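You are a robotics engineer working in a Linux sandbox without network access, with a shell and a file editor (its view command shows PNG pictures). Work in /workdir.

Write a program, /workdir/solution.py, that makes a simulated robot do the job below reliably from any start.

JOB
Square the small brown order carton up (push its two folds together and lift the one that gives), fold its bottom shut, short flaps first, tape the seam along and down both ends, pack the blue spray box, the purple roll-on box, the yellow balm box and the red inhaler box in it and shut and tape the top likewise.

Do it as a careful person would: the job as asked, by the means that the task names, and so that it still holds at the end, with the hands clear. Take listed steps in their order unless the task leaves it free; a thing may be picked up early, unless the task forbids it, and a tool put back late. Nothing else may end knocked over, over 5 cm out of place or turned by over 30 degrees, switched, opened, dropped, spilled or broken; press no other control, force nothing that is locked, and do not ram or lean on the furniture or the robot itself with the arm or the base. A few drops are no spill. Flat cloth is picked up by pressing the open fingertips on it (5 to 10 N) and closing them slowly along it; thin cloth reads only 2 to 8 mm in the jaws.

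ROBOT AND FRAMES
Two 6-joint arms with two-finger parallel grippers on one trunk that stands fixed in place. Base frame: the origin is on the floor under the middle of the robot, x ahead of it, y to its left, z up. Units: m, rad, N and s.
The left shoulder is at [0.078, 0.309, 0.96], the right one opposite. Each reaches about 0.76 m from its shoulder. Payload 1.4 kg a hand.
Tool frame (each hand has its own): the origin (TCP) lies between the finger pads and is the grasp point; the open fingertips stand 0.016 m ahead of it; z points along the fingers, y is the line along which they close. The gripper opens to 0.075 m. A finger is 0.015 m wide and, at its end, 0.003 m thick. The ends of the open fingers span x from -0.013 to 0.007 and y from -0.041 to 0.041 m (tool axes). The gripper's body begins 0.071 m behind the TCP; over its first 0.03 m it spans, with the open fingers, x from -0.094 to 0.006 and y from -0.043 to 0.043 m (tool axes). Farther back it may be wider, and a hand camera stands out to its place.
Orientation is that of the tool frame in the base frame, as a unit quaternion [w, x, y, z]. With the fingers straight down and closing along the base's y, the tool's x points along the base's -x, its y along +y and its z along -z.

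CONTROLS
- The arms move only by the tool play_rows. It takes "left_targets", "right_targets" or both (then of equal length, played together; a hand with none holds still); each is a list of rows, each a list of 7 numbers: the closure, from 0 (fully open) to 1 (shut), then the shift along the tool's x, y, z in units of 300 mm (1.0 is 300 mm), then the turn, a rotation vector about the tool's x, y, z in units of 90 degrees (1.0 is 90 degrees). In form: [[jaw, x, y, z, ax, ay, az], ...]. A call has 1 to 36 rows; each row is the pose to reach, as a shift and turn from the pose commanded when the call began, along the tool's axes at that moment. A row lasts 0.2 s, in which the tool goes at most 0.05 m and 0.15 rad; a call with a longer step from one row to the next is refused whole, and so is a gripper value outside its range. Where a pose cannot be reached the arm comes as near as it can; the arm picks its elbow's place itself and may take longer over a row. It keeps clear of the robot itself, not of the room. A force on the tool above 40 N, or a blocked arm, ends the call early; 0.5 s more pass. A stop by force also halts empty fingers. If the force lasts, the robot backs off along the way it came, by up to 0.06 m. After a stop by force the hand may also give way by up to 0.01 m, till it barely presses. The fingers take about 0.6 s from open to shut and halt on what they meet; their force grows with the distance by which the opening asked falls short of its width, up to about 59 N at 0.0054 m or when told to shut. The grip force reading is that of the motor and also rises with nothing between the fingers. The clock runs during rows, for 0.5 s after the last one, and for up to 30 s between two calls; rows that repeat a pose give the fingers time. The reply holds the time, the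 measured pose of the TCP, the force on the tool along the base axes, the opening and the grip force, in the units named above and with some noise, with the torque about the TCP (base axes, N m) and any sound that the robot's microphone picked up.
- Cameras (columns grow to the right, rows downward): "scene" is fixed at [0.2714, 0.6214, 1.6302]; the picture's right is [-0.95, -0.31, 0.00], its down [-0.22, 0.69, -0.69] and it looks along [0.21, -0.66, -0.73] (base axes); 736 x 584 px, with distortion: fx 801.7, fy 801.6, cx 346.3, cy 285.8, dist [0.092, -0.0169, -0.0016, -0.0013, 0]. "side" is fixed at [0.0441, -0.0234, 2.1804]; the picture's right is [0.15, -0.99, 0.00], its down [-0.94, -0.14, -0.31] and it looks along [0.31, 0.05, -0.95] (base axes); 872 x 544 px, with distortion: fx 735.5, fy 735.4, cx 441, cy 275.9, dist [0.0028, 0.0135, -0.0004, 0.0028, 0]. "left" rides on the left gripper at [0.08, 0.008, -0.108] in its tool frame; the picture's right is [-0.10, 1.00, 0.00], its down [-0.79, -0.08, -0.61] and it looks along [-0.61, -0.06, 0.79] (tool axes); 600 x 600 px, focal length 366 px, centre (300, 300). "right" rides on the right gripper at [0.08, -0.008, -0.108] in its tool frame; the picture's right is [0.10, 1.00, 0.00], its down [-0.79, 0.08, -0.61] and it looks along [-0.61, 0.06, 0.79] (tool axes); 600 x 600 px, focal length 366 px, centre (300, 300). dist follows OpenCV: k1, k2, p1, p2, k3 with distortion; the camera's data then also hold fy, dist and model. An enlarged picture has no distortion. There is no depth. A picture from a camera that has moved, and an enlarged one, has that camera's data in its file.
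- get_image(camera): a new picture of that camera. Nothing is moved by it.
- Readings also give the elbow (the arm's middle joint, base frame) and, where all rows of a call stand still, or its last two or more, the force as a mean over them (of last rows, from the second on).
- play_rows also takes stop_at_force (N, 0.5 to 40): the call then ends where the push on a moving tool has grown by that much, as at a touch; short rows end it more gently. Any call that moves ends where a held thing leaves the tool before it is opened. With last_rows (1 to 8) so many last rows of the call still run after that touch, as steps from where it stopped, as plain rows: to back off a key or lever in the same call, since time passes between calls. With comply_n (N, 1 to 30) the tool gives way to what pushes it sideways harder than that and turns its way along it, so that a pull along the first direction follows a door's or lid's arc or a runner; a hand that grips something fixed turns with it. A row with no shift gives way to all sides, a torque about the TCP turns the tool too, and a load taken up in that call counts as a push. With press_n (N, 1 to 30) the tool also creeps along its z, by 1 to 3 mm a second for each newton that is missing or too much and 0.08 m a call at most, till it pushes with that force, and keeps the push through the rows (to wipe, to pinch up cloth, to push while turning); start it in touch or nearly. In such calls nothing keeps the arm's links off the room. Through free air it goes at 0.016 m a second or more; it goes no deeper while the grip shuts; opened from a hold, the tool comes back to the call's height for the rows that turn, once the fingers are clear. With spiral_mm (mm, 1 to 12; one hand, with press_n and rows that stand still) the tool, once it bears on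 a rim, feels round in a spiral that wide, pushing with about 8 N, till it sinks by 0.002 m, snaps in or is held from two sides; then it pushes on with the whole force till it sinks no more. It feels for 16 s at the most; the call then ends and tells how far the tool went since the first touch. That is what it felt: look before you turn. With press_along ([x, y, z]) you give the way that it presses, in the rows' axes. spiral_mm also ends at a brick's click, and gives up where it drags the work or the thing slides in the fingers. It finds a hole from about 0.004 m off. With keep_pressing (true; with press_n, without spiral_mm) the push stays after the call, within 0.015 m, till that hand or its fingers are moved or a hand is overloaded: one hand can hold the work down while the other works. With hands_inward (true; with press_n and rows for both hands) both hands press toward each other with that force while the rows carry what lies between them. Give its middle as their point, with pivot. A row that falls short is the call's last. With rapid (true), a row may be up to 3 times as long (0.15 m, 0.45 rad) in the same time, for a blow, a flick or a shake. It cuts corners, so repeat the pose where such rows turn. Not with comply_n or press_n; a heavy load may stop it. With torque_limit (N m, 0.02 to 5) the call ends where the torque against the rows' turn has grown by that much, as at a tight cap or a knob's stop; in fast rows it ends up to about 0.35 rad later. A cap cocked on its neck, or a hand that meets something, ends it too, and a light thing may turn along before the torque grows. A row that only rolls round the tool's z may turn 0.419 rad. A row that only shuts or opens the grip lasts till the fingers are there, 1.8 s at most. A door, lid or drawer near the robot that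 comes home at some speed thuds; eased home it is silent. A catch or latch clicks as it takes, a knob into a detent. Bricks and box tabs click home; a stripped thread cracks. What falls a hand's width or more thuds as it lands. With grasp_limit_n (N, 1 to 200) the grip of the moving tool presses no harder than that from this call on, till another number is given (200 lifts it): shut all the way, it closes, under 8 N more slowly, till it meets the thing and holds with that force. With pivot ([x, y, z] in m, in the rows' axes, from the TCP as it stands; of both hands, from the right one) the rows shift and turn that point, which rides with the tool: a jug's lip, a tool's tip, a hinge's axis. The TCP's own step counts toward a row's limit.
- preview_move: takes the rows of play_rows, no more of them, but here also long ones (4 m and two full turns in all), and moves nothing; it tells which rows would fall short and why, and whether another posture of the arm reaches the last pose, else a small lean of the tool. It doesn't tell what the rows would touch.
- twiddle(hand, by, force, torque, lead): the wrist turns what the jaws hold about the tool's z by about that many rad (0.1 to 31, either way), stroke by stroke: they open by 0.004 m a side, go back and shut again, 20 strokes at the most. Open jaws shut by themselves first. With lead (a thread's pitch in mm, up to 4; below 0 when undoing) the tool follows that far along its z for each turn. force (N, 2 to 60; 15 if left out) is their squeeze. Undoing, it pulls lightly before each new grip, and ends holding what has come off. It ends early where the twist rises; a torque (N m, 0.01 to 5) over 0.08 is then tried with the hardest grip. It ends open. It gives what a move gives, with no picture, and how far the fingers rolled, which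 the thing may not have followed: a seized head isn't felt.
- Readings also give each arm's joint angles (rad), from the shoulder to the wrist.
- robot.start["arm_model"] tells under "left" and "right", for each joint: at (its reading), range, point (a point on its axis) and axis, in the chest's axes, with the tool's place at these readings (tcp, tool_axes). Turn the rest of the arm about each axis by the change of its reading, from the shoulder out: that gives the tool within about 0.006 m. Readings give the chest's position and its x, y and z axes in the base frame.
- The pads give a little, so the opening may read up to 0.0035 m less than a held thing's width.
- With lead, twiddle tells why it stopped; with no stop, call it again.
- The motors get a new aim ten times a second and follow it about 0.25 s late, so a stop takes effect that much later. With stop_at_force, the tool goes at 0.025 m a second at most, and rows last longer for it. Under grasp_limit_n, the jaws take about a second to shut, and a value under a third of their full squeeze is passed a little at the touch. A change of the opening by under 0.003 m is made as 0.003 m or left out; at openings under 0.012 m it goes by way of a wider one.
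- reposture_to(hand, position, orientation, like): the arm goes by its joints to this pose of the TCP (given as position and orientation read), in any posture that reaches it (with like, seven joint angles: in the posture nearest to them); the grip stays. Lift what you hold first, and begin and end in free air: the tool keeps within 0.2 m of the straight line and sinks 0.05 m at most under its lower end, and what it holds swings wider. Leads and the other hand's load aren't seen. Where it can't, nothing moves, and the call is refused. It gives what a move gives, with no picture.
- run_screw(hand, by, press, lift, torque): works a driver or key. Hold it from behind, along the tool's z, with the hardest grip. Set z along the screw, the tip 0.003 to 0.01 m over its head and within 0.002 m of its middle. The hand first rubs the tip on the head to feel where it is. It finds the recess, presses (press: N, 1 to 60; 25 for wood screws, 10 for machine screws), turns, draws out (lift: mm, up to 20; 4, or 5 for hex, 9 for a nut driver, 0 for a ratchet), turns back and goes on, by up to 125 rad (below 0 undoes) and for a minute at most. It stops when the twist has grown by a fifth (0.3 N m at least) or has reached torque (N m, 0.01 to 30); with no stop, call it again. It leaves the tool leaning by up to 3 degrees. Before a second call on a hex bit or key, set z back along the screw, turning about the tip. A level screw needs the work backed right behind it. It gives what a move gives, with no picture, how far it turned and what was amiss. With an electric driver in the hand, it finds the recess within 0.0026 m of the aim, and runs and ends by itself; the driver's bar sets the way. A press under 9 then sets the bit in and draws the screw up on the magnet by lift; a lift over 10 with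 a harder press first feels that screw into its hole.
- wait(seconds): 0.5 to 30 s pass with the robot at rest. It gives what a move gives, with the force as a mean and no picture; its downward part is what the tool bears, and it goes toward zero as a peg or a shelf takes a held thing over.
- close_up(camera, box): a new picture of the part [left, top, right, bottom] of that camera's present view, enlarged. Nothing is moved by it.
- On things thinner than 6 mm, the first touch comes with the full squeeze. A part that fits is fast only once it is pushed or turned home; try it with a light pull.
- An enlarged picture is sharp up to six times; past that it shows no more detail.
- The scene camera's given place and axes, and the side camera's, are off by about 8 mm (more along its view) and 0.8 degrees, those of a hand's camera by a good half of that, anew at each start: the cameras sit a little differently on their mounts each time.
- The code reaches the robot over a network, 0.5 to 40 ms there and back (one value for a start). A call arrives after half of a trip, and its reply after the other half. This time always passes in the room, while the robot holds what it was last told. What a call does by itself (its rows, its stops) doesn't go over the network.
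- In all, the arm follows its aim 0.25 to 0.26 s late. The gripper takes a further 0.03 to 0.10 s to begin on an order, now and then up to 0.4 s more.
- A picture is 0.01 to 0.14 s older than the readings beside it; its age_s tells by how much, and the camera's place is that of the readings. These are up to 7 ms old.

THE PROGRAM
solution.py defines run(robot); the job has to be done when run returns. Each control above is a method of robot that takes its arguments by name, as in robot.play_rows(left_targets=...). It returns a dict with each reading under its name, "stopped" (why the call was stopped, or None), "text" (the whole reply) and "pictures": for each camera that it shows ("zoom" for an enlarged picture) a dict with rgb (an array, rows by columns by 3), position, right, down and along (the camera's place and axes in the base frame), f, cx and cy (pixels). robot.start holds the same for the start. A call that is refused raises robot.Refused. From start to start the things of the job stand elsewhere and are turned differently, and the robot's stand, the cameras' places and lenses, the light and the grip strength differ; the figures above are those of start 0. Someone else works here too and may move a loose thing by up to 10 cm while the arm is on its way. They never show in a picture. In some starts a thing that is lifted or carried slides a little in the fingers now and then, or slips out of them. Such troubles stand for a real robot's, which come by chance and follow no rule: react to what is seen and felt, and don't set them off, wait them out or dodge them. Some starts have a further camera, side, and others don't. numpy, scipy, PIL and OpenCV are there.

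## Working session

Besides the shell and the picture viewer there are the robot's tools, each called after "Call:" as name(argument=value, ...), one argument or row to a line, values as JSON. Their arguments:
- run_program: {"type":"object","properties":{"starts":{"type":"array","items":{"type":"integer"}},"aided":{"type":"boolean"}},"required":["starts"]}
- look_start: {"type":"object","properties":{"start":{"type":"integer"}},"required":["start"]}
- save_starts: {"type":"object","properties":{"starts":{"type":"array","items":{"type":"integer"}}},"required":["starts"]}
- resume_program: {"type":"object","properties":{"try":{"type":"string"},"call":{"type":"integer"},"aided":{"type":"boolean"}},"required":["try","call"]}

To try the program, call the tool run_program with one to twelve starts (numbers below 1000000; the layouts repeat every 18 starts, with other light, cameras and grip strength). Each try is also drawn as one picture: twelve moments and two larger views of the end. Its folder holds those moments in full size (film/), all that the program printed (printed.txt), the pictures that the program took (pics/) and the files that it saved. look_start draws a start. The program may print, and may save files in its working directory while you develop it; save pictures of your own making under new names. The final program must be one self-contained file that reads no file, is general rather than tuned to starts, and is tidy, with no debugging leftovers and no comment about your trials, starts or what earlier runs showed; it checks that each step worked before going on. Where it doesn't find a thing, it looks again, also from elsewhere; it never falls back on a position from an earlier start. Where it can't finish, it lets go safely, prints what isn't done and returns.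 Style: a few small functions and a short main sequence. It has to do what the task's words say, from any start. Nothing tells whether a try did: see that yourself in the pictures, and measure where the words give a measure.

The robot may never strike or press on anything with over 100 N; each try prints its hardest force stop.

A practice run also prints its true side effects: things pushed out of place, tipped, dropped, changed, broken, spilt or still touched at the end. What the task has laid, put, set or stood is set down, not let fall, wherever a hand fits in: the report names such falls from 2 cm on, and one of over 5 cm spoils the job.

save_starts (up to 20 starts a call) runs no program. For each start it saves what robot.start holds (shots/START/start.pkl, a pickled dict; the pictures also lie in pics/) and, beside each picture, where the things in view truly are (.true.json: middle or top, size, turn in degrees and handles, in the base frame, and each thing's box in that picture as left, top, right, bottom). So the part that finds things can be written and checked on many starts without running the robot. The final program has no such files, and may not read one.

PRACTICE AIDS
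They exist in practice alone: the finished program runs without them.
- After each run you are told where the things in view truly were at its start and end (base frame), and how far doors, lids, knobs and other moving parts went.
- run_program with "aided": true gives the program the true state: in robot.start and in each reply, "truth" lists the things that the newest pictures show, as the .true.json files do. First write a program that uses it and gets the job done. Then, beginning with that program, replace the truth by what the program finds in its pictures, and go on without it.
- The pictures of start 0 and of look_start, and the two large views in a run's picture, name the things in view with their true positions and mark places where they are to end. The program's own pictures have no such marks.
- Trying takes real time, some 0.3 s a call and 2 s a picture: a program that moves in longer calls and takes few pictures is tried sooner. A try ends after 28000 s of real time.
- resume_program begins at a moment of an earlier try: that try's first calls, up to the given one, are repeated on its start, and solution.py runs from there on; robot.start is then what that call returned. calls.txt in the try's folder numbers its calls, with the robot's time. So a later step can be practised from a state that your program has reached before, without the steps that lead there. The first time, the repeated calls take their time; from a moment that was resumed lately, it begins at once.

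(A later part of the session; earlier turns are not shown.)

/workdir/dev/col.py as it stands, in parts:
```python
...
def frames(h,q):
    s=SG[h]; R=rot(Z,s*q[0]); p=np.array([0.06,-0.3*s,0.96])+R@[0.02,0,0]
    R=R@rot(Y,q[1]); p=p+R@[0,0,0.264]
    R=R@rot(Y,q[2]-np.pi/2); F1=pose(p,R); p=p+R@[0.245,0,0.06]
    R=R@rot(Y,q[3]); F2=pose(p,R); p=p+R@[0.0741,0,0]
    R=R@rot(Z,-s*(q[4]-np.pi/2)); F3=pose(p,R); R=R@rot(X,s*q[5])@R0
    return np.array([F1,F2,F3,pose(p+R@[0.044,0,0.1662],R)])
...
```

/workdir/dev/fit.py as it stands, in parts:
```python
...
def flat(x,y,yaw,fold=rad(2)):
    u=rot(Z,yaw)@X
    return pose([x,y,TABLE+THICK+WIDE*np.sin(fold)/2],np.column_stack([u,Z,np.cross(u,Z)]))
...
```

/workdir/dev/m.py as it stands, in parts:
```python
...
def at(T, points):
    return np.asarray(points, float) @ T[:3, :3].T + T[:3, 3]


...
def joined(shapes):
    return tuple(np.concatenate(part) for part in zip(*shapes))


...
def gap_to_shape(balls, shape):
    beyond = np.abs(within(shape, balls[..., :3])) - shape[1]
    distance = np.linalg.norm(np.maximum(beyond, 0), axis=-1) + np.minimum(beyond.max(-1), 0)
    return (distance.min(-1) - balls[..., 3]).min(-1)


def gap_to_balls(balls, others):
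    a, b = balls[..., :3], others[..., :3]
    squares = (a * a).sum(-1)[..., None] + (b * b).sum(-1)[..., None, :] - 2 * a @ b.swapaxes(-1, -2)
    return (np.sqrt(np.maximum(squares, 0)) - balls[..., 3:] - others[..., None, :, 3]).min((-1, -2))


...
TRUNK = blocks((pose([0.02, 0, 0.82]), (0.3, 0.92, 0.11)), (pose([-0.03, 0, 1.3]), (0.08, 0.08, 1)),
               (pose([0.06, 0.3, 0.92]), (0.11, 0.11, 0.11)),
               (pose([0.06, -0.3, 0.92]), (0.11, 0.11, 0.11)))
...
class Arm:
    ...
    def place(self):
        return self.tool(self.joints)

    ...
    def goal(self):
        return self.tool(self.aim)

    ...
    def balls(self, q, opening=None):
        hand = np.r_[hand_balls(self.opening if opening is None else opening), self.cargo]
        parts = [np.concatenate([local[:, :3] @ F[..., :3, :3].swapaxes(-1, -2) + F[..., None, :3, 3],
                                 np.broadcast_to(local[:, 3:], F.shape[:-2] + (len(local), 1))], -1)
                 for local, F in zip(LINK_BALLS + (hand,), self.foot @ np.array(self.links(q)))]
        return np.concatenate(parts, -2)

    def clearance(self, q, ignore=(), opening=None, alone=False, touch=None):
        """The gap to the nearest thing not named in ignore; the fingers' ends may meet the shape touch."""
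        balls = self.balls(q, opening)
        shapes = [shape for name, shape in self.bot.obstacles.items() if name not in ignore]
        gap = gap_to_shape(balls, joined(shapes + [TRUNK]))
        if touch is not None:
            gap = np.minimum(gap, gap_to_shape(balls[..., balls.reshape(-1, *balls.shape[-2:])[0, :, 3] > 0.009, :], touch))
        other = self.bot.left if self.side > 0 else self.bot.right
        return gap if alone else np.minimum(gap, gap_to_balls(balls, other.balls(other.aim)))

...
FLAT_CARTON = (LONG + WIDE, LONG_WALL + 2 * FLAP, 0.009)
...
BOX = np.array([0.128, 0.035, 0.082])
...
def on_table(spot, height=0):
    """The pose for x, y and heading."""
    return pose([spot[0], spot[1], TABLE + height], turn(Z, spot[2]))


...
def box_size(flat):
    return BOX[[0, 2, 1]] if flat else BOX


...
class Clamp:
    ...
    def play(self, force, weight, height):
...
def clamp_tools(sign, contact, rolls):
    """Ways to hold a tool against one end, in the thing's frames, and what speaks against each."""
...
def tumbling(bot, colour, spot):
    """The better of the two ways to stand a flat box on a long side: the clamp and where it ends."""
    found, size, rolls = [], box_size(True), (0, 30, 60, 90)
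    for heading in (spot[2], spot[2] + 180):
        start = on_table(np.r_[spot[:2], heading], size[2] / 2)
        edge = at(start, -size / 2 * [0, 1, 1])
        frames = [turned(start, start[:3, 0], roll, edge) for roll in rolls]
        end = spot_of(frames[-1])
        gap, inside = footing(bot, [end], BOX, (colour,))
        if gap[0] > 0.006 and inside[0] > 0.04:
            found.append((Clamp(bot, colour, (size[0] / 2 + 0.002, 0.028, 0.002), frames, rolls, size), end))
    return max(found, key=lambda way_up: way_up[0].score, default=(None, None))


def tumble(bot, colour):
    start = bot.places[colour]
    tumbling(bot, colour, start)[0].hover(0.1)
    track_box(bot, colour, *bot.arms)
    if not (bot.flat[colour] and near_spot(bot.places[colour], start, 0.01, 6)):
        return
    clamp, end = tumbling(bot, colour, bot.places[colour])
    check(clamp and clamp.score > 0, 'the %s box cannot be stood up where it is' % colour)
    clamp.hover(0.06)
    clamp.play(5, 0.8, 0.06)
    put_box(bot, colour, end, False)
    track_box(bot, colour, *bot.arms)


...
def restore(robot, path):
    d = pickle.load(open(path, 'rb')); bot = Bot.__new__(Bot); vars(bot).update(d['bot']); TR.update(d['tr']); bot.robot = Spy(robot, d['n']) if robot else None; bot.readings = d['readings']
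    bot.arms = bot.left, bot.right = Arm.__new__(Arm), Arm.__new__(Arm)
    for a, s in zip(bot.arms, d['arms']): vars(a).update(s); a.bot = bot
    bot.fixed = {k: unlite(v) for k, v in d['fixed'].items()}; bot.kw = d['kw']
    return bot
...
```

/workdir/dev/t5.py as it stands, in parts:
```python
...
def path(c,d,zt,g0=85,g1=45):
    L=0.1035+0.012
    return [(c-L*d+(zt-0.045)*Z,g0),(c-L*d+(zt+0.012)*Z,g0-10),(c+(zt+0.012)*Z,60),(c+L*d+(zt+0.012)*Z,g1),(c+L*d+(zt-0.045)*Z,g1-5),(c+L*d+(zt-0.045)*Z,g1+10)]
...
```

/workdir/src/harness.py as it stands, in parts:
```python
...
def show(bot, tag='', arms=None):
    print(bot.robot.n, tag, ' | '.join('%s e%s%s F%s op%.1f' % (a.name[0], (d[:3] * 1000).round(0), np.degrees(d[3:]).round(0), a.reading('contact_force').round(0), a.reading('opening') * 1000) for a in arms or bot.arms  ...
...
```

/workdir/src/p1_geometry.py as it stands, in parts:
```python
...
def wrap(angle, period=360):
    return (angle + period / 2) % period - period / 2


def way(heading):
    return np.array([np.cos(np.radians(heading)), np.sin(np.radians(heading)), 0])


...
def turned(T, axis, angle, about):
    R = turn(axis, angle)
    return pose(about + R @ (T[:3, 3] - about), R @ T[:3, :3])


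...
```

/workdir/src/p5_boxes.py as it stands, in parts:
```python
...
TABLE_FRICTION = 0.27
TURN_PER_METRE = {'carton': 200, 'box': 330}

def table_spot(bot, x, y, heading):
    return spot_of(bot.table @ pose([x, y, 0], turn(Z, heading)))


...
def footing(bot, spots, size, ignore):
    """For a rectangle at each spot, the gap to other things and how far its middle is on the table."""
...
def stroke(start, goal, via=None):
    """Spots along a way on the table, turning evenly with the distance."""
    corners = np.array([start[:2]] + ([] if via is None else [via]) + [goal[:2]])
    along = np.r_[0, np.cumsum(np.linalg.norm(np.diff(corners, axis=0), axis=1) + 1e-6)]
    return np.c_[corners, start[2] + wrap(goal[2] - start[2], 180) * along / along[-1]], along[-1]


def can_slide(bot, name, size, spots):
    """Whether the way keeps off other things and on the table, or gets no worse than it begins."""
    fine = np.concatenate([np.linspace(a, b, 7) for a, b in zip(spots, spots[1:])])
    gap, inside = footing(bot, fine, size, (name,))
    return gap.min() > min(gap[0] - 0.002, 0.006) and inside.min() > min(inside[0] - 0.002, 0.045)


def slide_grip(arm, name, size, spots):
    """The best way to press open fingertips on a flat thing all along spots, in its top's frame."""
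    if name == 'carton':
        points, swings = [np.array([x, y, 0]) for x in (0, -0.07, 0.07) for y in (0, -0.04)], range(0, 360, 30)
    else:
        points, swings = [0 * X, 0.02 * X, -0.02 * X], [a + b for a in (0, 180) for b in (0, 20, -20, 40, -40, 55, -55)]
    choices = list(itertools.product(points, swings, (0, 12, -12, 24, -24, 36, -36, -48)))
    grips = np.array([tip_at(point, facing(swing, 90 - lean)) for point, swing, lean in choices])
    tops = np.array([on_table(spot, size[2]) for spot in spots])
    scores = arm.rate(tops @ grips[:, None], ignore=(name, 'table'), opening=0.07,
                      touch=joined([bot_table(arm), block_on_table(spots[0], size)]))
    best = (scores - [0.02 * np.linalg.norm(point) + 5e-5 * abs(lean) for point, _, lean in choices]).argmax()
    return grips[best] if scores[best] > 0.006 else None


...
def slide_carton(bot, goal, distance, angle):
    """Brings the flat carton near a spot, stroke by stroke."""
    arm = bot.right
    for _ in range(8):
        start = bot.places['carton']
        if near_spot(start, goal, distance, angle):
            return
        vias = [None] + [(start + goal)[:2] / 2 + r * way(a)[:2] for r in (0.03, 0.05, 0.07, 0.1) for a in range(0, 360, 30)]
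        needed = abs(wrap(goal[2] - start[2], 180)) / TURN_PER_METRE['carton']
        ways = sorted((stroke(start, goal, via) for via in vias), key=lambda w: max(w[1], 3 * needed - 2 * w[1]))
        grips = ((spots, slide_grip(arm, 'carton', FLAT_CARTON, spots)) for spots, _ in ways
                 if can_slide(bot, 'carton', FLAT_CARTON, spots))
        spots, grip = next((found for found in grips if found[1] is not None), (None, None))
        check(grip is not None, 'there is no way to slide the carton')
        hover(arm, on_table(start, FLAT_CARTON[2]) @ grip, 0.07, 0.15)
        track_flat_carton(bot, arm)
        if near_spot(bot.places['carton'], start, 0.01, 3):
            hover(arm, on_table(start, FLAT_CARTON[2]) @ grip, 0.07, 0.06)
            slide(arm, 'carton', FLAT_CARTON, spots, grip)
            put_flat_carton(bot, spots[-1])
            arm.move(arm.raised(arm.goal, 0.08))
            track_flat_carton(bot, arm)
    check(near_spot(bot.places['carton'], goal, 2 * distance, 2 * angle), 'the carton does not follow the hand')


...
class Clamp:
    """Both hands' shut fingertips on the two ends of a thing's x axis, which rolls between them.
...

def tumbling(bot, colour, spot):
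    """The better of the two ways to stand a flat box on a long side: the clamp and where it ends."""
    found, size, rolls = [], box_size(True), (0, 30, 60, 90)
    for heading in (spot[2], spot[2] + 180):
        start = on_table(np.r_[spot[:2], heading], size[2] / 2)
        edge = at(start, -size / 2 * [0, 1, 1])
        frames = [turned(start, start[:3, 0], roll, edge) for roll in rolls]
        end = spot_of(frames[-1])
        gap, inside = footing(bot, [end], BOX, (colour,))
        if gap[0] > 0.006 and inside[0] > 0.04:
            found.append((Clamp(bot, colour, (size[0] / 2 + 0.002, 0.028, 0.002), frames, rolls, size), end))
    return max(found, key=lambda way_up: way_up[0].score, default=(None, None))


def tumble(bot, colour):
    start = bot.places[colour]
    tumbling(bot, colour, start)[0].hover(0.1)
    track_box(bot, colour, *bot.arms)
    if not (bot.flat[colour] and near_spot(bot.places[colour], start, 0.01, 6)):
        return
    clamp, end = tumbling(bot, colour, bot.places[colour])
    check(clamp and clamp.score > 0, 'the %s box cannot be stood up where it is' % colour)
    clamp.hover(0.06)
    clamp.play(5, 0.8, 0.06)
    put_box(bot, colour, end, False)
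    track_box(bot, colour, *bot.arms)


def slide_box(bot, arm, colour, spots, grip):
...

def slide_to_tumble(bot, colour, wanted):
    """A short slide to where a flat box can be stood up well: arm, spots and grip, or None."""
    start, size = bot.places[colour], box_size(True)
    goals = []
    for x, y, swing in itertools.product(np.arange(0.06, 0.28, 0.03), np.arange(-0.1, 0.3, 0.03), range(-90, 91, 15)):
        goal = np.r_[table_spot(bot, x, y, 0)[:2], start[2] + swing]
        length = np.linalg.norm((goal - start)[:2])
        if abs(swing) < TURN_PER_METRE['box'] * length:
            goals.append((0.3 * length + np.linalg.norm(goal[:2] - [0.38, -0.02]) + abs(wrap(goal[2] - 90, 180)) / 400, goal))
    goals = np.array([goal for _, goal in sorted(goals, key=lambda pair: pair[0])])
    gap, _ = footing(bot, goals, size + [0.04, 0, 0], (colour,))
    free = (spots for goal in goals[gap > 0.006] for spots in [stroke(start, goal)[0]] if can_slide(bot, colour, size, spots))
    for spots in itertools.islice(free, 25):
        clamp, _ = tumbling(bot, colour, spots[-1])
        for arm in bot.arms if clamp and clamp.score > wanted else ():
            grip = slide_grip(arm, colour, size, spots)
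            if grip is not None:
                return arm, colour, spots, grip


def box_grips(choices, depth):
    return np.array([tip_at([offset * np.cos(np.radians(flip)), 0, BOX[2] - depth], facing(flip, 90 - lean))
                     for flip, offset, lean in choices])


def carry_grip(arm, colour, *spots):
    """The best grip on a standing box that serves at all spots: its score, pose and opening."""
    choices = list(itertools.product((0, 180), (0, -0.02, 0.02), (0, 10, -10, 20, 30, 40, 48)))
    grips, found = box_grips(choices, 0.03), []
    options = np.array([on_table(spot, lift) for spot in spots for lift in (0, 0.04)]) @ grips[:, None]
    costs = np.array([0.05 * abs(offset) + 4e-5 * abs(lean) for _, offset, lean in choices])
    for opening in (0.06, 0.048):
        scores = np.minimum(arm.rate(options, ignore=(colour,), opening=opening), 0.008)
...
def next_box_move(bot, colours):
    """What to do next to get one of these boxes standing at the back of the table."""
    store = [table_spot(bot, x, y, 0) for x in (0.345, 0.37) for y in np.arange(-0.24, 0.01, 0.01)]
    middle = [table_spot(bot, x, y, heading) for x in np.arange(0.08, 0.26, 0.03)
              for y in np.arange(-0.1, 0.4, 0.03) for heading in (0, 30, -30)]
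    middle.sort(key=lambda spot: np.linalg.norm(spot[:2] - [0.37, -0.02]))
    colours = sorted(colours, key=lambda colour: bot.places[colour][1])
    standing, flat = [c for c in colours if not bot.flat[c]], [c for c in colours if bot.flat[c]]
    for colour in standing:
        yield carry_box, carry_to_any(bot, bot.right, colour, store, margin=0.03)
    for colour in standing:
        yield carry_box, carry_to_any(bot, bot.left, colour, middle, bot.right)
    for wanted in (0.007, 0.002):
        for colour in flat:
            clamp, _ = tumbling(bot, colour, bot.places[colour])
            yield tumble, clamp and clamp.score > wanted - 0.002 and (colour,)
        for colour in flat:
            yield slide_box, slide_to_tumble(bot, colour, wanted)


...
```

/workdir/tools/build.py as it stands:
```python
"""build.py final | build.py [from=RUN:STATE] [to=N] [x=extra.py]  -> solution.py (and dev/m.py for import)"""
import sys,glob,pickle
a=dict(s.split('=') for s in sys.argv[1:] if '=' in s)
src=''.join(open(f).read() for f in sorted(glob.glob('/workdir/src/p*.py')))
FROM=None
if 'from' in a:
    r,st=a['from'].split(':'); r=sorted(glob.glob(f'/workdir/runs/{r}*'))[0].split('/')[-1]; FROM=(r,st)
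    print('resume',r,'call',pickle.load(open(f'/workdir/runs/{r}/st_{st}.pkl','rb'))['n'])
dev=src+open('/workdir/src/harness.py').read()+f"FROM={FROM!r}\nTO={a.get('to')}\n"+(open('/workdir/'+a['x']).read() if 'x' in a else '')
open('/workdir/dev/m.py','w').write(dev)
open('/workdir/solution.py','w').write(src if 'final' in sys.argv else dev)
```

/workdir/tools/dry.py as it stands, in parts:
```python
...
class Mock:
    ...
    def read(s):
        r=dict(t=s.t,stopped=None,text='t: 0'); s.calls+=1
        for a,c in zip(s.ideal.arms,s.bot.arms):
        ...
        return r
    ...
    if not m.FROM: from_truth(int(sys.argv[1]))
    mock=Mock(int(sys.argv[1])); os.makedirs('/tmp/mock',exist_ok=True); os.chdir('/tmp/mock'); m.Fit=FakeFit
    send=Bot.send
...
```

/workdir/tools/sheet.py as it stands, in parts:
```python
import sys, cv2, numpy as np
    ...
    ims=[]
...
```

Call:
resume_program(
  try="060_start3",
  call=77,
  aided=true,
)

```text
start 3: the program ran to its end; ended at 298 s after 160 calls; force stops 0; side effects: none; picture: runs/061_start3/film.png
truly, at the start (base frame, m): small brown order carton middle [0.395, -0.147, 0.742], turned -108.0 degrees; blue spray box middle [0.285, 0.301, 0.757], turned 43.0 degrees; small brown order carton inside top [0.35, -0.133, 0.818], turned -108.0 degrees; purple roll-on box middle [0.448, 0.285, 0.757], turned -118.0 degrees; yellow balm box middle [0.401, 0.141, 0.757], turned 2.0 degrees; red inhaler box middle [0.385, 0.06, 0.781], turned 4.0 degrees; small brown order carton left bottom flap middle [0.319, -0.097, 0.748], turned to 0.0 degrees (shut 90.0, open 0.0); small brown order carton front bottom flap middle [0.308, -0.12, 0.742], turned to 0.0 degrees (shut 90.0,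 open 0.0); small brown order carton left wall middle [0.403, -0.124, 0.748], turned to 2.0 degrees (shut 90.0, open 0.0); small brown order carton back bottom flap middle [0.262, -0.262, 0.751], turned to 0.0 degrees (shut 90.0, open 0.0); small brown order carton right bottom flap middle [0.258, -0.287, 0.744], turned to -0.0 degrees (shut 90.0, open 0.0); small brown order carton back wall middle [0.349, -0.29, 0.751], turned to 178.0 degrees (shut 90.0, open 0.0); small brown order carton left top flap middle [0.486, -0.15, 0.748], turned to 0.0 degrees (shut 90.0, open 0.0); small brown order carton front top flap middle [0.482, -0.175, 0.742], turned to 0.0 degrees (shut 90.0, open 0.0); small brown order carton right wall middle [0.342, -0.314, 0.744], turned to 2.0 degrees (shut 90.0, open 0.0); carton leaflet middle [0.638, 0.12, 0.873], turned -90.0 degrees
truly, at the end (base frame, m): small brown order carton middle [0.339, -0.182, 0.742], turned -93.0 degrees; blue spray box middle [0.285, 0.301, 0.757], turned 43.0 degrees; small brown order carton inside top [0.292, -0.18, 0.818], turned -93.0 degrees; purple roll-on box middle [0.38, 0.046, 0.757], turned -91.0 degrees; yellow balm box middle [0.56, -0.324, 0.781], turned 1.0 degrees; red inhaler box middle [0.569, -0.391, 0.781], turned 1.0 degrees; small brown order carton left top flap middle [0.428, -0.161, 0.748], turned to 0.0 degrees (shut 90.0, open 0.0); small brown order carton front top flap middle [0.43, -0.186, 0.742], turned to 0.1 degrees (shut 90.0, open 0.0); small brown order carton left wall middle [0.34, -0.157, 0.748], turned to 2.0 degrees (shut 90.0, open 0.0); carton leaflet middle [0.638, 0.12, 0.873], turned -90.0 degrees; small brown order carton left bottom flap middle [0.253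, -0.153, 0.748], turned to 0.0 degrees (shut 90.0, open 0.0); small brown order carton front bottom flap middle [0.248, -0.178, 0.742], turned to 0.1 degrees (shut 90.0, open 0.0); small brown order carton back top flap middle [0.424, -0.336, 0.751], turned to 0.0 degrees (shut 90.0, open 0.0); small brown order carton back wall middle [0.332, -0.332, 0.751], turned to 178.0 degrees (shut 90.0, open 0.0); small brown order carton right top flap middle [0.419, -0.361, 0.744], turned to -0.0 degrees (shut 90.0, open 0.0); small brown order carton right wall middle [0.331, -0.357, 0.744], turned to 2.0 degrees (shut 90.0, open 0.0)
truly, parts that move: small brown order carton left bottom flap turns from 90 (shut) to 0 (open) degrees: 0 at the start, 0 to 0 on the way, 0 at the end; small brown order carton front bottom flap turns from 90 (shut) to 0 (open) degrees: 0 at the start, 0 to 0.1 on the way, 0.1 at the end; small brown order carton left wall turns from 90 (shut) to 0 (open) degrees: 2 at the start, 2 to 2 on the way, 2 at the end; small brown order carton back bottom flap turns from 90 (shut) to 0 (open) degrees: 0 at the start, 0 to 0 on the way, 0 at the end; small brown order carton right bottom flap turns from 90 (shut) to 0 (open) degrees: -0 at the start, -0 to -0 on the way, 0 at the end; small brown order carton back wall turns from 90 (shut) to 0 (open) degrees: 178 at the start, 178 to 178 on the way, 178 at the end; small brown order carton left top flap turns from 90 (shut) to 0 (open) degrees: 0 at the start, 0 to 0 on the way, 0 at the end; small brown order carton front top flap turns from 90 (shut) to 0 (open) degrees: 0 at the start, 0 to 0.1 on the way, 0.1 at the end
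  102 carry_box right red [ 0.567 -0.397  0.806]  23s
  121 slide_box left yellow [ 0.373  0.008 30.676] flat 18s
136 sq0 l e[-2 3 -7][0 1 1] F[14 -0 -2] op0.0 | r e[-1 -0 2][0 0 0] F[-11 -6  3] op0.0
[ WARN:0@70.705] global loadsave.cpp:1063 imwrite_ Unsupported depth image for selected encoder is fallbacked to CV_8U.
      [('yellow', [0.375, 0.009, 0.757], 31.0, 90)] want [0.374 0.006 0.757]
139 sq1 l e[ -5  3 -10][ 1 1 -0] F[12 -0 -2] op0.0 | r e[-2 -1 -2][0 1 0] F[-3 -3 -7] op0.0
      [('yellow', [0.366, 0.019, 0.775], 31.0, 64)] want [0.366 0.018 0.776]
142 sq2 l e[-5 4 -9][2 1 0] F[10 0 -3] op0.0 | r e[-3 -0 -1][0 1 0] F[-6 -9 -2] op0.0
      [('yellow', [0.352, 0.042, 0.788], 32.0, 45)] want [0.355 0.036 0.784]
145 sq3 l e[-3 2 -7][1 1 0] F[10 2 -4] op0.0 | r e[-3 -0 -1][0 1 0] F[ -6 -10  1] op0.0
      [('yellow', [0.34, 0.062, 0.784], 30.0, 14)] want [0.344 0.056 0.781]
148 sq-1 l e[ 0 3 -6][ 1 -0 0] F[ 4 0 -3] op0.0 | r e[-6 1 -0][0 1 0] F[-1 -6 1] op0.0
      [('yellow', [0.34, 0.061, 0.784], 31.0, 15)] want [0.344 0.056 0.781]
  157 tumble yellow [ 0.335  0.068 30.325]  40s
  182 carry_box right yellow [ 0.56  -0.329  0.177]  24s
  201 slide_box left purple [ 0.379  0.042 89.567] flat 16s
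216 sq0 l e[3 1 2][-0 -1 -0] F[-2 9 4] op0.0 | r e[2 0 2][ 0 -1 0] F[-1 -8 3] op0.0
      [('purple', [0.379, 0.043, 0.757], -90.0, 90)] want [0.381 0.04  0.757]
219 sq1 l e[ 4 -14 13][-3 -3 -2] F[-1 -3 -4] op0.0 | r e[ 4 16 14][ 4 -3 3] F[-0 1 -5] op0.0
      [('purple', [0.38, 0.046, 0.757], -91.0, 90)] want [0.395 0.04  0.776]
222 sq2 l e[ 1 -14 11][-3 -1 -1] F[-6 -2 0] op0.0 | r e[ 1 15 12][ 4 -2 1] F[-7 -1 2] op0.0
      [('purple', [0.38, 0.046, 0.757], -91.0, 90)] want [0.416 0.039 0.784]
225 sq3 l e[ 2 -15  8][-3 -2 -0] F[-9 -1 1] op0.0 | r e[ 4 15 8][ 3 -2 1] F[-8 -1 2] op0.0
      [] want [0.439 0.039 0.781]
228 sq-1 l e[ 3 -3 7][-2 -1 1] F[-4 -1 1] op0.0 | r e[3 4 7][ 2 -0 -0] F[-6 -0 1] op0.0
      [] want [0.439 0.039 0.781]
  237 tumble purple [  0.379   0.042 -91.636] flat 34s
FAILED at call 237 ['store_boxes:1374', 'tumble:1489'] Trouble('enough')
== state fail call 237 t=298
```

```bash
cd /workdir && python3 tools/sheet.py v/a.png 4 400 runs/061_start3/my_0136_scene.jpg runs/061_start3/my_0139_scene.jpg runs/061_start3/my_0216_scene.jpg runs/061_start3/my_0219_scene.jpg runs/061_start3/my_0136_side.jpg runs/061_start3/my_0139_side.jpg runs/061_start3/my_0216_side.jpg runs/061_start3/my_0219_side.jpg
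```

```text
(no output)
```

View /workdir/v/a.png

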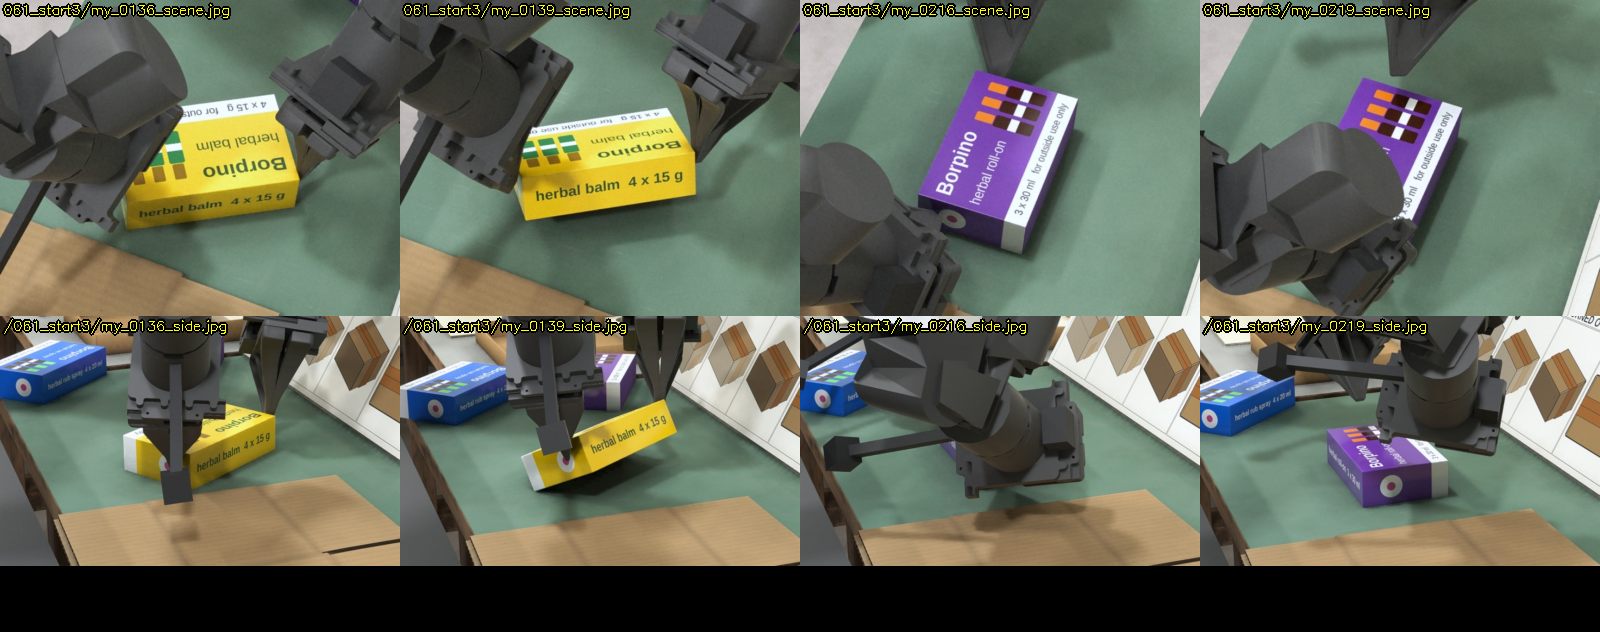

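```bash
cd /workdir && cat > /tmp/t.py <<'EOF'
import sys; sys.path.insert(0,'/workdir/dev')
from m import *
bot=restore(None,'/workdir/runs/061_start3/st_c201.pkl')
for f,c in (('201','purple'),('121','yellow')):
    bot=restore(None,f'/workdir/runs/061_start3/st_c{f}.pkl')
    cl,end=tumbling(bot,c,bot.places[c])
    choices = list(itertools.product((1, 0.7, 0.4), (30, 42, 55), range(-75, 46, 15), (-135, -90, -45, 0, 45, 90, 135)))
    for a in bot.arms:
        tools,costs=clamp_tools(cl.signs[a],(0.066,0.028,0.002),(0,30,60,90))
        k=np.abs(cl.frames@tools-cl.paths[a]).max((1,2,3)).argmin(); print(c,a.name,choices[k],cl.score)
bot=restore(None,'/workdir/runs/060_start3/st_fail.pkl')
a=bot.left; print(a.joints,a.place[:3,3],a.place[:3,2]); B=a.balls(a.joints)
print(gap_to_shape(B,TRUNK)); g=[gap_to_shape(B[k:k+1],TRUNK) for k in range(len(B))]; print(np.argmin(g),B[np.argmin(g)])
print('self',gap_to_balls(B[16:],B[:4]),gap_to_balls(B[16:],B[4:9]))
print(bot.readings['text'][:1500])
EOF
python3 /tmp/t.py; sed -n 1,60p dev/col.py
```

```text
purple left (0.7, 42, -45, -135) 0.0108
purple right (0.7, 42, -45, 135) 0.0108
yellow left (0.4, 30, 15, -45) 0.009000000000000001
yellow right (0.4, 30, -30, -45) 0.009000000000000001
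[ 0.029 -0.438  2.301  1.112  0.998 -0.163] [0.204 0.211 0.965] [ 0.136 -0.547 -0.826]
0.04039911557565008
22 [0.111 0.286 1.035 0.02 ]
self 0.03427525906905491 0.07900440090352481
t: 554.0
left_position: [0.2042, 0.2119, 0.9627]
left_orientation: [0.096, 0.113, 0.949, -0.278]
left_contact_force: [3.3, -1.0, 3.1]
left_ft_torque: [0.18, -0.08, 0.01]
left_opening: 0.0
left_gripper_force: 31.4
left_joint angles: [0.023, -0.461, 0.0, 2.321, 1.122, 0.993, -0.166]
left_elbow: [-0.037, 0.3019, 1.197]
left hand out of reach, approached as far as the arm can: row 16 (row 16: the arm would meet the robot's body; short by 0.007 m and 0.122 rad)
right_position: [0.2904, -0.0154, 0.8891]
right_orientation: [-0.445, 0.669, -0.591, -0.074]
right_contact_force: [-1.2, 1.0, -4.0]
right_ft_torque: [0.05, 0.02, -0.11]
right_opening: 0.0
right_gripper_force: 4.0
right_joint angles: [0.944, -0.079, 0.0, 2.597, -0.312, 1.517, -0.723]
right_elbow: [0.06, -0.3011, 1.223]
left joints allow a turn about the tool's z of: [0.0, -2.094]
chest position: [0.0001, 0.0001, 0.9601]
chest axes: [[1.0, 0.0, 0.0], [0.0, 1.0, 0.0], [0.0, 0.0, 1.0]]
from kin import *
_x=np.load('/workdir/dev/col.npy'); LINK=np.array([3]*11+[2]*3+[1]*3+[0]*3); SPH=_x[:80].reshape(20,4); BODY=_x[80:]
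def frames(h,q):
    s=SG[h]; R=rot(Z,s*q[0]); p=np.array([0.06,-0.3*s,0.96])+R@[0.02,0,0]
    R=R@rot(Y,q[1]); p=p+R@[0,0,0.264]
    R=R@rot(Y,q[2]-np.pi/2); F1=pose(p,R); p=p+R@[0.245,0,0.06]
    R=R@rot(Y,q[3]); F2=pose(p,R); p=p+R@[0.0741,0,0]
    R=R@rot(Z,-s*(q[4]-np.pi/2)); F3=pose(p,R); R=R@rot(X,s*q[5])@R0
    return np.array([F1,F2,F3,pose(p+R@[0.044,0,0.1662],R)])
def balls(h,T):
    G=frames(h,ik(h,T)[0])[LINK]; return np.einsum('kij,kj->ki',G[:,:3,:3],SPH[:,:3])+G[:,:3,3]
def gap_body(h,T):
    P=balls(h,T); a,b,c,px,pr,br,bz=BODY
    db=np.linalg.norm(np.maximum(np.stack([P[:,0]-a,abs(P[:,1])-c,P[:,2]-b],-1),0),axis=-1)
    ds=np.linalg.norm(np.stack([P[:,0]-0.06,abs(P[:,1])-0.3,np.maximum(P[:,2]-bz,0)],-1),axis=-1)-br+(LINK==0)
    return float((np.minimum(np.minimum(db,ds),np.hypot(P[:,0]-px,P[:,1])-pr)-SPH[:,3]).min())
def gap_arms(L,R):
    P,Q=balls('left',L),balls('right',R); return float((np.linalg.norm(P[:,None]-Q,axis=-1)-SPH[:,3,None]-SPH[:,3]).min())
```

```bash
cd /workdir && python3 - <<'EOF'
s=open('src/p2_arm.py').read()
s=s.replace("""        gap = gap_to_shape(balls, joined(shapes + [TRUNK]))
""","""        gap = gap_to_shape(balls, joined(shapes + [TRUNK]))
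        upper_arm = np.stack([balls[..., 0, :] + k * (balls[..., 1, :] - balls[..., 0, :]) for k in range(-2, 3)], -2)
        gap = np.minimum(gap, gap_to_balls(balls[..., 16:, :], upper_arm) - 0.025)
""")
open('src/p2_arm.py','w').write(s)
s=open('src/p5_boxes.py').read()
s=s.replace("(size[0] / 2 + 0.002, 0.028, 0.002)","(size[0] / 2 + 0.003, 0.028, -0.002)").replace("clamp.play(5, 0.8, 0.06)","clamp.play(8, 1.2, 0.06)")
s=s.replace("""    choices = list(itertools.product((1, 0.7, 0.4), (30, 42, 55), range(-75, 46, 15), (-135, -90, -45, 0, 45, 90, 135)))
""","""    choices = [choice for choice in itertools.product((1, 0.7, 0.4), (30, 42, 55), range(-75, 46, 15), range(-135, 136, 45))
               if choice[1] > 50 - abs(choice[3]) / 3]
""")
open('src/p5_boxes.py','w').write(s)
EOF
cat > tools/plot.py <<'EOF'
"""top view of a bot's obstacles"""
import sys; sys.path.insert(0,'/workdir/dev')
from m import *
def plot(bot,arms=False,scale=520):
    im=np.full((int(0.85*scale),int(1.4*scale),3),255,np.uint8); px=lambda p:np.stack([(0.6-p[...,1])*scale,(0.9-p[...,0])*scale],-1).astype(np.int32)
    C=dict(blue=(255,80,0),purple=(160,0,140),yellow=(0,200,220),red=(0,0,255),carton=(60,120,170),gun=(0,0,120))
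    t=at(bot.table,[[0,-.49,0],[.52,-.49,0],[.52,.49,0],[0,.49,0]]); cv2.polylines(im,[px(t)],True,(0,150,0),1)
    for name,sh in list(bot.obstacles.items())+[('t',TRUNK)]:
        if name in('table','wall'): continue
        for T,h in zip(*sh):
            P=at(T,np.array(list(itertools.product((-1,1),repeat=3)))*h); cv2.polylines(im,[cv2.convexHull(px(P))],True,C.get(name,(90,90,90)),2 if name in C else 1)
    if arms:
        for a in bot.arms:
            for b in a.balls(a.aim): cv2.circle(im,tuple(px(b[:3]).tolist()),int(b[3]*scale),(120,120,120),1)
    return im
if __name__=='__main__':
    cv2.imwrite('/workdir/v/a.png',np.hstack([plot(restore(None,p),True) for p in sys.argv[1:]]))
EOF
python3 tools/build.py; for n in 11 15 17; do python3 tools/dry.py $n >/dev/null; cp /tmp/mock/st_fail.pkl /tmp/f$n.pkl; done; python3 tools/plot.py /tmp/f11.pkl /tmp/f15.pkl /tmp/f17.pkl
```

```text
(no output)
```

View /workdir/v/a.png

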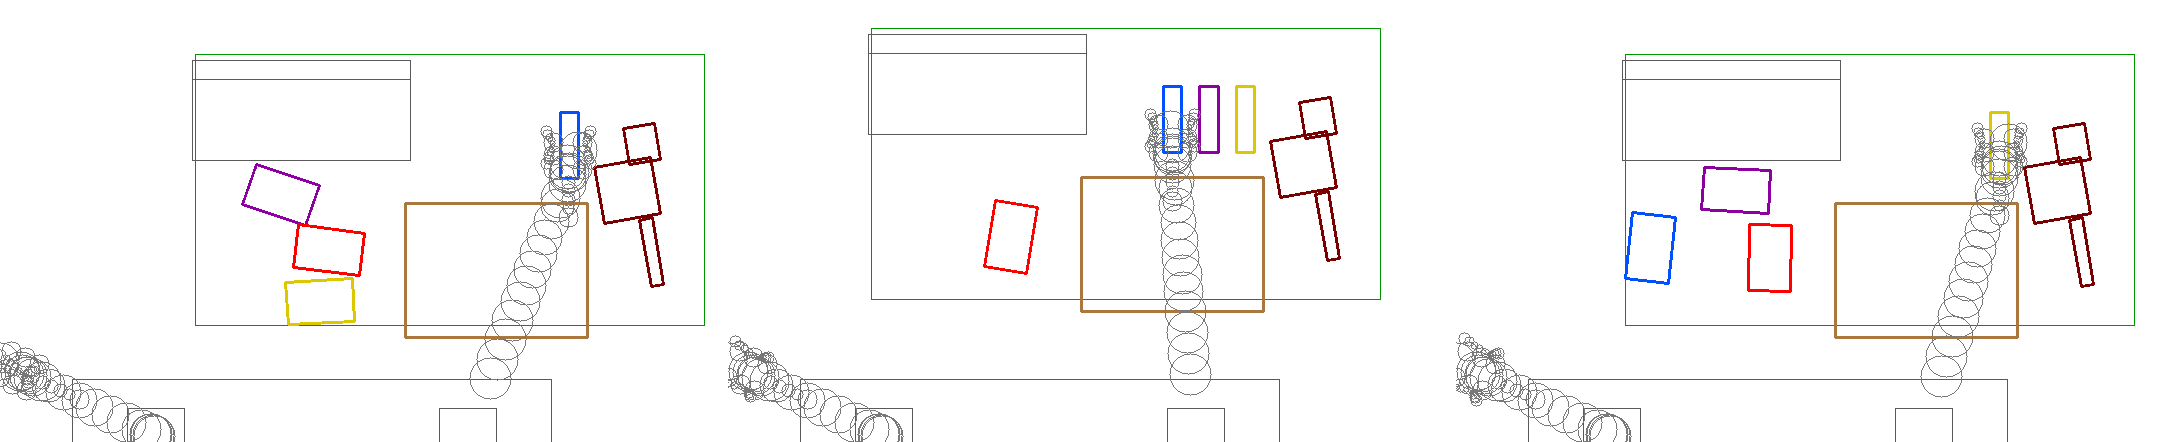

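```bash
cd /workdir && python3 - <<'EOF'
s=open('src/p5_boxes.py').read()
a=s.index("def slide_to_tumble"); b=s.index("def box_grips")
s=s[:a]+'''def slide_to_tumble(bot, colour, wanted):
    """A short slide to where a flat box can be stood up well, as the details for slide_box."""
    start, size = bot.places[colour], box_size(True)
    goals = np.array([table_spot(bot, x, y, 0)[:2].tolist() + [heading] for x in np.arange(0.05, 0.3, 0.02)
                      for y in np.arange(-0.1, 0.32, 0.02) for heading in range(30, 151, 15)])
    length = np.maximum(np.linalg.norm((goals - start)[:, :2], axis=1), np.abs(wrap(goals[:, 2] - start[2], 180)) / TURN_RATE['box'])
    goals = goals[np.argsort(0.4 * length + np.linalg.norm(goals[:, :2] - [0.38, -0.02], axis=1) + np.abs(goals[:, 2] - 90) / 500)]
    gap, _ = footing(bot, goals, size + [0.04, 0, 0], (colour,))
    goals = goals[(gap > 0.006) & np.any([room_to_stand(bot, colour, goals + [0, 0, flip]) for flip in (0, 180)], 0)]
    ways = (next(free_ways(bot, colour, size, goal), None) for goal in goals[:150])
    for spots in itertools.islice((spots for spots in ways if spots is not None), 12):
        clamp, _ = tumbling(bot, colour, spots[-1])
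        for arm in bot.arms if clamp and clamp.score > wanted else ():
            grip = slide_grip(arm, colour, size, spots)
            if grip is not None:
                return arm, colour, spots, grip


def slide_apart(bot, colour):
    """A slide that takes a flat box farther from its neighbours, as the details for slide_box."""
    start, size = bot.places[colour], box_size(True)
    goals = np.array([start + length * way(heading) for length in (0.03, 0.06, 0.1) for heading in range(0, 360, 20)])
    gap, _ = footing(bot, np.r_[goals, [start]], size, (colour,))
    for k in np.argsort(-gap):
        spots = stroke(start, goals[k % len(goals)])[0]
        for arm in bot.arms if gap[k] > gap[-1] + 0.012 and can_slide(bot, colour, size, spots) else ():
            grip = slide_grip(arm, colour, size, spots)
            if grip is not None:
                return arm, colour, spots, grip


'''+s[b:]
s=s.replace('''        for colour in flat:
            yield slide_box, slide_to_tumble(bot, colour, wanted)
''','''        for colour in flat:
            yield slide_box, slide_to_tumble(bot, colour, wanted)
    for colour in flat[::-1]:
        yield slide_box, slide_apart(bot, colour)
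''')
s=s.replace('''def slide_grip(''','''def free_ways(bot, name, size, goal):
    """Ways to slide a thing to goal, with a detour where it has to turn much; the best come first."""
    start = bot.places[name]
    needed = abs(wrap(goal[2] - start[2], 180)) / TURN_RATE['carton' if name == 'carton' else 'box']
    vias = [(start + goal)[:2] / 2 + r * way(a)[:2] for r in (0.03, 0.05, 0.07, 0.1) for a in range(0, 360, 30)]
    ways = sorted((stroke(start, goal, via) for via in [None] + vias), key=lambda w: max(w[1], 3 * needed - 2 * w[1]))
    return (spots for spots, _ in ways[:40 if name == 'carton' else 12] if can_slide(bot, name, size, spots))


def slide_grip(''')
a=s.index("        vias = [None] + [(start + goal)"); b=s.index("        spots, grip = next((found for found in grips")
s=s[:a]+"""        grips = ((spots, slide_grip(arm, 'carton', FLAT_CARTON, spots))
                 for spots in free_ways(bot, 'carton', FLAT_CARTON, goal))
"""+s[b:]
s=s.replace("TURN_PER_METRE = {'carton': 200, 'box': 330}","TURN_RATE = {'carton': 200, 'box': 330}    # degrees that a flat thing follows for each metre that it slides")
a=s.index("def tumbling("); b=s.index("def tumble(")
s=s[:a]+'''def stood_up(spots):
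    """Where flat boxes come to stand when they are rolled to their right."""
    sideways = (BOX[1] + BOX[2]) / 2 * way(spots[..., 2] - 90)
    return spots + sideways


def room_to_stand(bot, colour, spots):
    gap, inside = footing(bot, stood_up(spots), BOX, (colour,))
    return (gap > 0.006) & (inside > 0.04)


def tumbling(bot, colour, spot):
    """The better of the two ways to stand a flat box on a long side: the clamp and where it ends."""
    found, size, rolls = [], box_size(True), (0, 30, 60, 90)
    spots = np.array([spot, spot + [0, 0, 180]])
    for spot in spots[room_to_stand(bot, colour, spots)]:
        start = on_table(spot, size[2] / 2)
        frames = [turned(start, start[:3, 0], roll, at(start, -size / 2 * [0, 1, 1])) for roll in rolls]
        found.append((Clamp(bot, colour, (size[0] / 2 + 0.003, 0.028, -0.002), frames, rolls, size), stood_up(spot)))
    return max(found, key=lambda way_up: way_up[0].score, default=(None, None))


'''+s[b:]
s=s.replace("""    sideways = (BOX[1] + BOX[2]) / 2 * way(spots[..., 2] - 90)
    return spots + sideways
""","""    return spots + (BOX[1] + BOX[2]) / 2 * way(spots[..., 2] - 90)
""")
open('src/p5_boxes.py','w').write(s)
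s=open('src/p1_geometry.py').read()
s=s.replace("    return np.array([np.cos(np.radians(heading)), np.sin(np.radians(heading)), 0])","    return np.stack([np.cos(np.radians(heading)), np.sin(np.radians(heading)), 0 * heading], -1)")
open('src/p1_geometry.py','w').write(s)
EOF
cat > tools/dryall.sh <<'EOF'
#!/bin/bash
# dry-run layouts (default all), short report
cd /workdir; L=${@:-0 1 2 3 4 5 6 7 8 9 10 11 12 13 14 15 16 17}
for n in $L; do echo $n; done | xargs -P 2 -I{} sh -c 'OMP_NUM_THREADS=1 OPENBLAS_NUM_THREADS=1 timeout 550 python3 tools/dry.py {} > /tmp/dry{}.txt 2>&1'
for n in $L; do echo "$n: $(cat /tmp/dry$n.txt | grep -v '^== state' | tr -d "'\n" | cut -c1-${W:-260})"; done
EOF
chmod +x tools/dryall.sh; sed -i "s#os.makedirs('/tmp/mock',exist_ok=True); os.chdir('/tmp/mock')#d='/tmp/mock/'+sys.argv[1]; os.makedirs(d,exist_ok=True); os.chdir(d)#" tools/dry.py; python3 tools/build.py; time W=130 tools/dryall.sh
```

```text
0: t=208 calls=108 {arms: (0.111, [squeeze:1192]), trunkL: (0.024, [slide:1105]), trunkR: (0.024, [play:1196]), roomL: (0.061, [pick_
1: t=255 calls=130 {arms: (0.111, [squeeze:1192]), trunkL: (0.021, [slide:1110]), trunkR: (0.024, [play:1196]), roomL: (0.095, [slide
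2: t=318 calls=158 {arms: (0.111, [squeeze:1192]), trunkL: (0.013, [squeeze:1192]), trunkR: (0.023, [squeeze:1192]), roomL: (0.107, [
3: t=262 calls=131 {arms: (0.124, [squeeze:1192]), trunkL: (0.023, [squeeze:1192]), trunkR: (0.013, [squeeze:1192]), roomL: (0.136, [
4: t=206 calls=108 {arms: (0.111, [squeeze:1192]), trunkL: (0.021, [carry_box:1347]), trunkR: (0.025, [play:1196]), roomL: (0.062, [c
5: t=239 calls=118 {arms: (0.111, [squeeze:1192]), trunkL: (0.023, [squeeze:1192]), trunkR: (0.013, [squeeze:1192]), roomL: (0.136, [
6: t=204 calls=103 {arms: (0.127, [squeeze:1192]), trunkL: (0.035, [slide:1110]), trunkR: (0.028, [pick_box:1321]), roomL: (0.128, [h
7: t=236 calls=119 {arms: (0.111, [squeeze:1192]), trunkL: (0.013, [squeeze:1192]), trunkR: (0.015, [play:1196]), roomL: (0.065, [pla
8: t=292 calls=140 {arms: (0.021, [hover:1189]), trunkL: (0.025, [slide:1109]), trunkR: (0.02, [slide:1110]), roomL: (0.085, [play:12
9: t=261 calls=132 {arms: (0.124, [squeeze:1192]), trunkL: (0.012, [squeeze:1192]), trunkR: (0.02, [squeeze:1192]), roomL: (0.098, [r
10: t=229 calls=115 {arms: (0.111, [squeeze:1192]), trunkL: (0.021, [carry_box:1347]), trunkR: (0.021, [pick_box:1321]), roomL: (0.062
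11: t=239 calls=117 {arms: (0.111, [squeeze:1192]), trunkL: (0.013, [play:1196]), trunkR: (0.025, [squeeze:1192]), roomL: (0.149, [hov
12: t=203 calls=107 {arms: (0.111, [squeeze:1192]), trunkL: (0.015, [squeeze:1192]), trunkR: (0.026, [pick_box:1323]), roomL: (0.115, 
13: t=204 calls=107 {arms: (0.111, [squeeze:1192]), trunkL: (0.022, [slide:1107]), trunkR: (0.021, [pick_box:1323]), roomL: (0.228, [r
14: t=231 calls=118 {arms: (0.111, [squeeze:1192]), trunkL: (0.015, [squeeze:1192]), trunkR: (0.024, [pick_box:1323]), roomL: (0.103, 
15: t=207 calls=108 {arms: (0.111, [squeeze:1192]), trunkL: (0.024, [play:1196]), trunkR: (0.021, [pick_box:1321]), roomL: (0.07, [pic
16: t=157 calls=86 {arms: (0.111, [squeeze:1192]), trunkL: (0.015, [squeeze:1192]), trunkR: (0.022, [pick_box:1321]), roomL: (0.103, [
17: t=232 calls=118 {arms: (0.111, [squeeze:1192]), trunkL: (0.015, [squeeze:1192]), trunkR: (0.025, [pick_box:1323]), roomL: (0.103, 
real	0m47.316s
user	1m24.557s
sys	0m5.584s
```

```bash
cd /workdir && cat > x/a.py <<'EOF'
_sq = Clamp.squeeze
def sq(self, index, force, lift=0, **how):
    _sq(self, index, force, lift, **how)
    if index in (0, 3): show(self.bot, 'sq%d' % index)
Clamp.squeeze = sq
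EOF
python3 tools/build.py from=060_start3:3 x=x/a.py
```

```text
resume 060_start3 call 77
```

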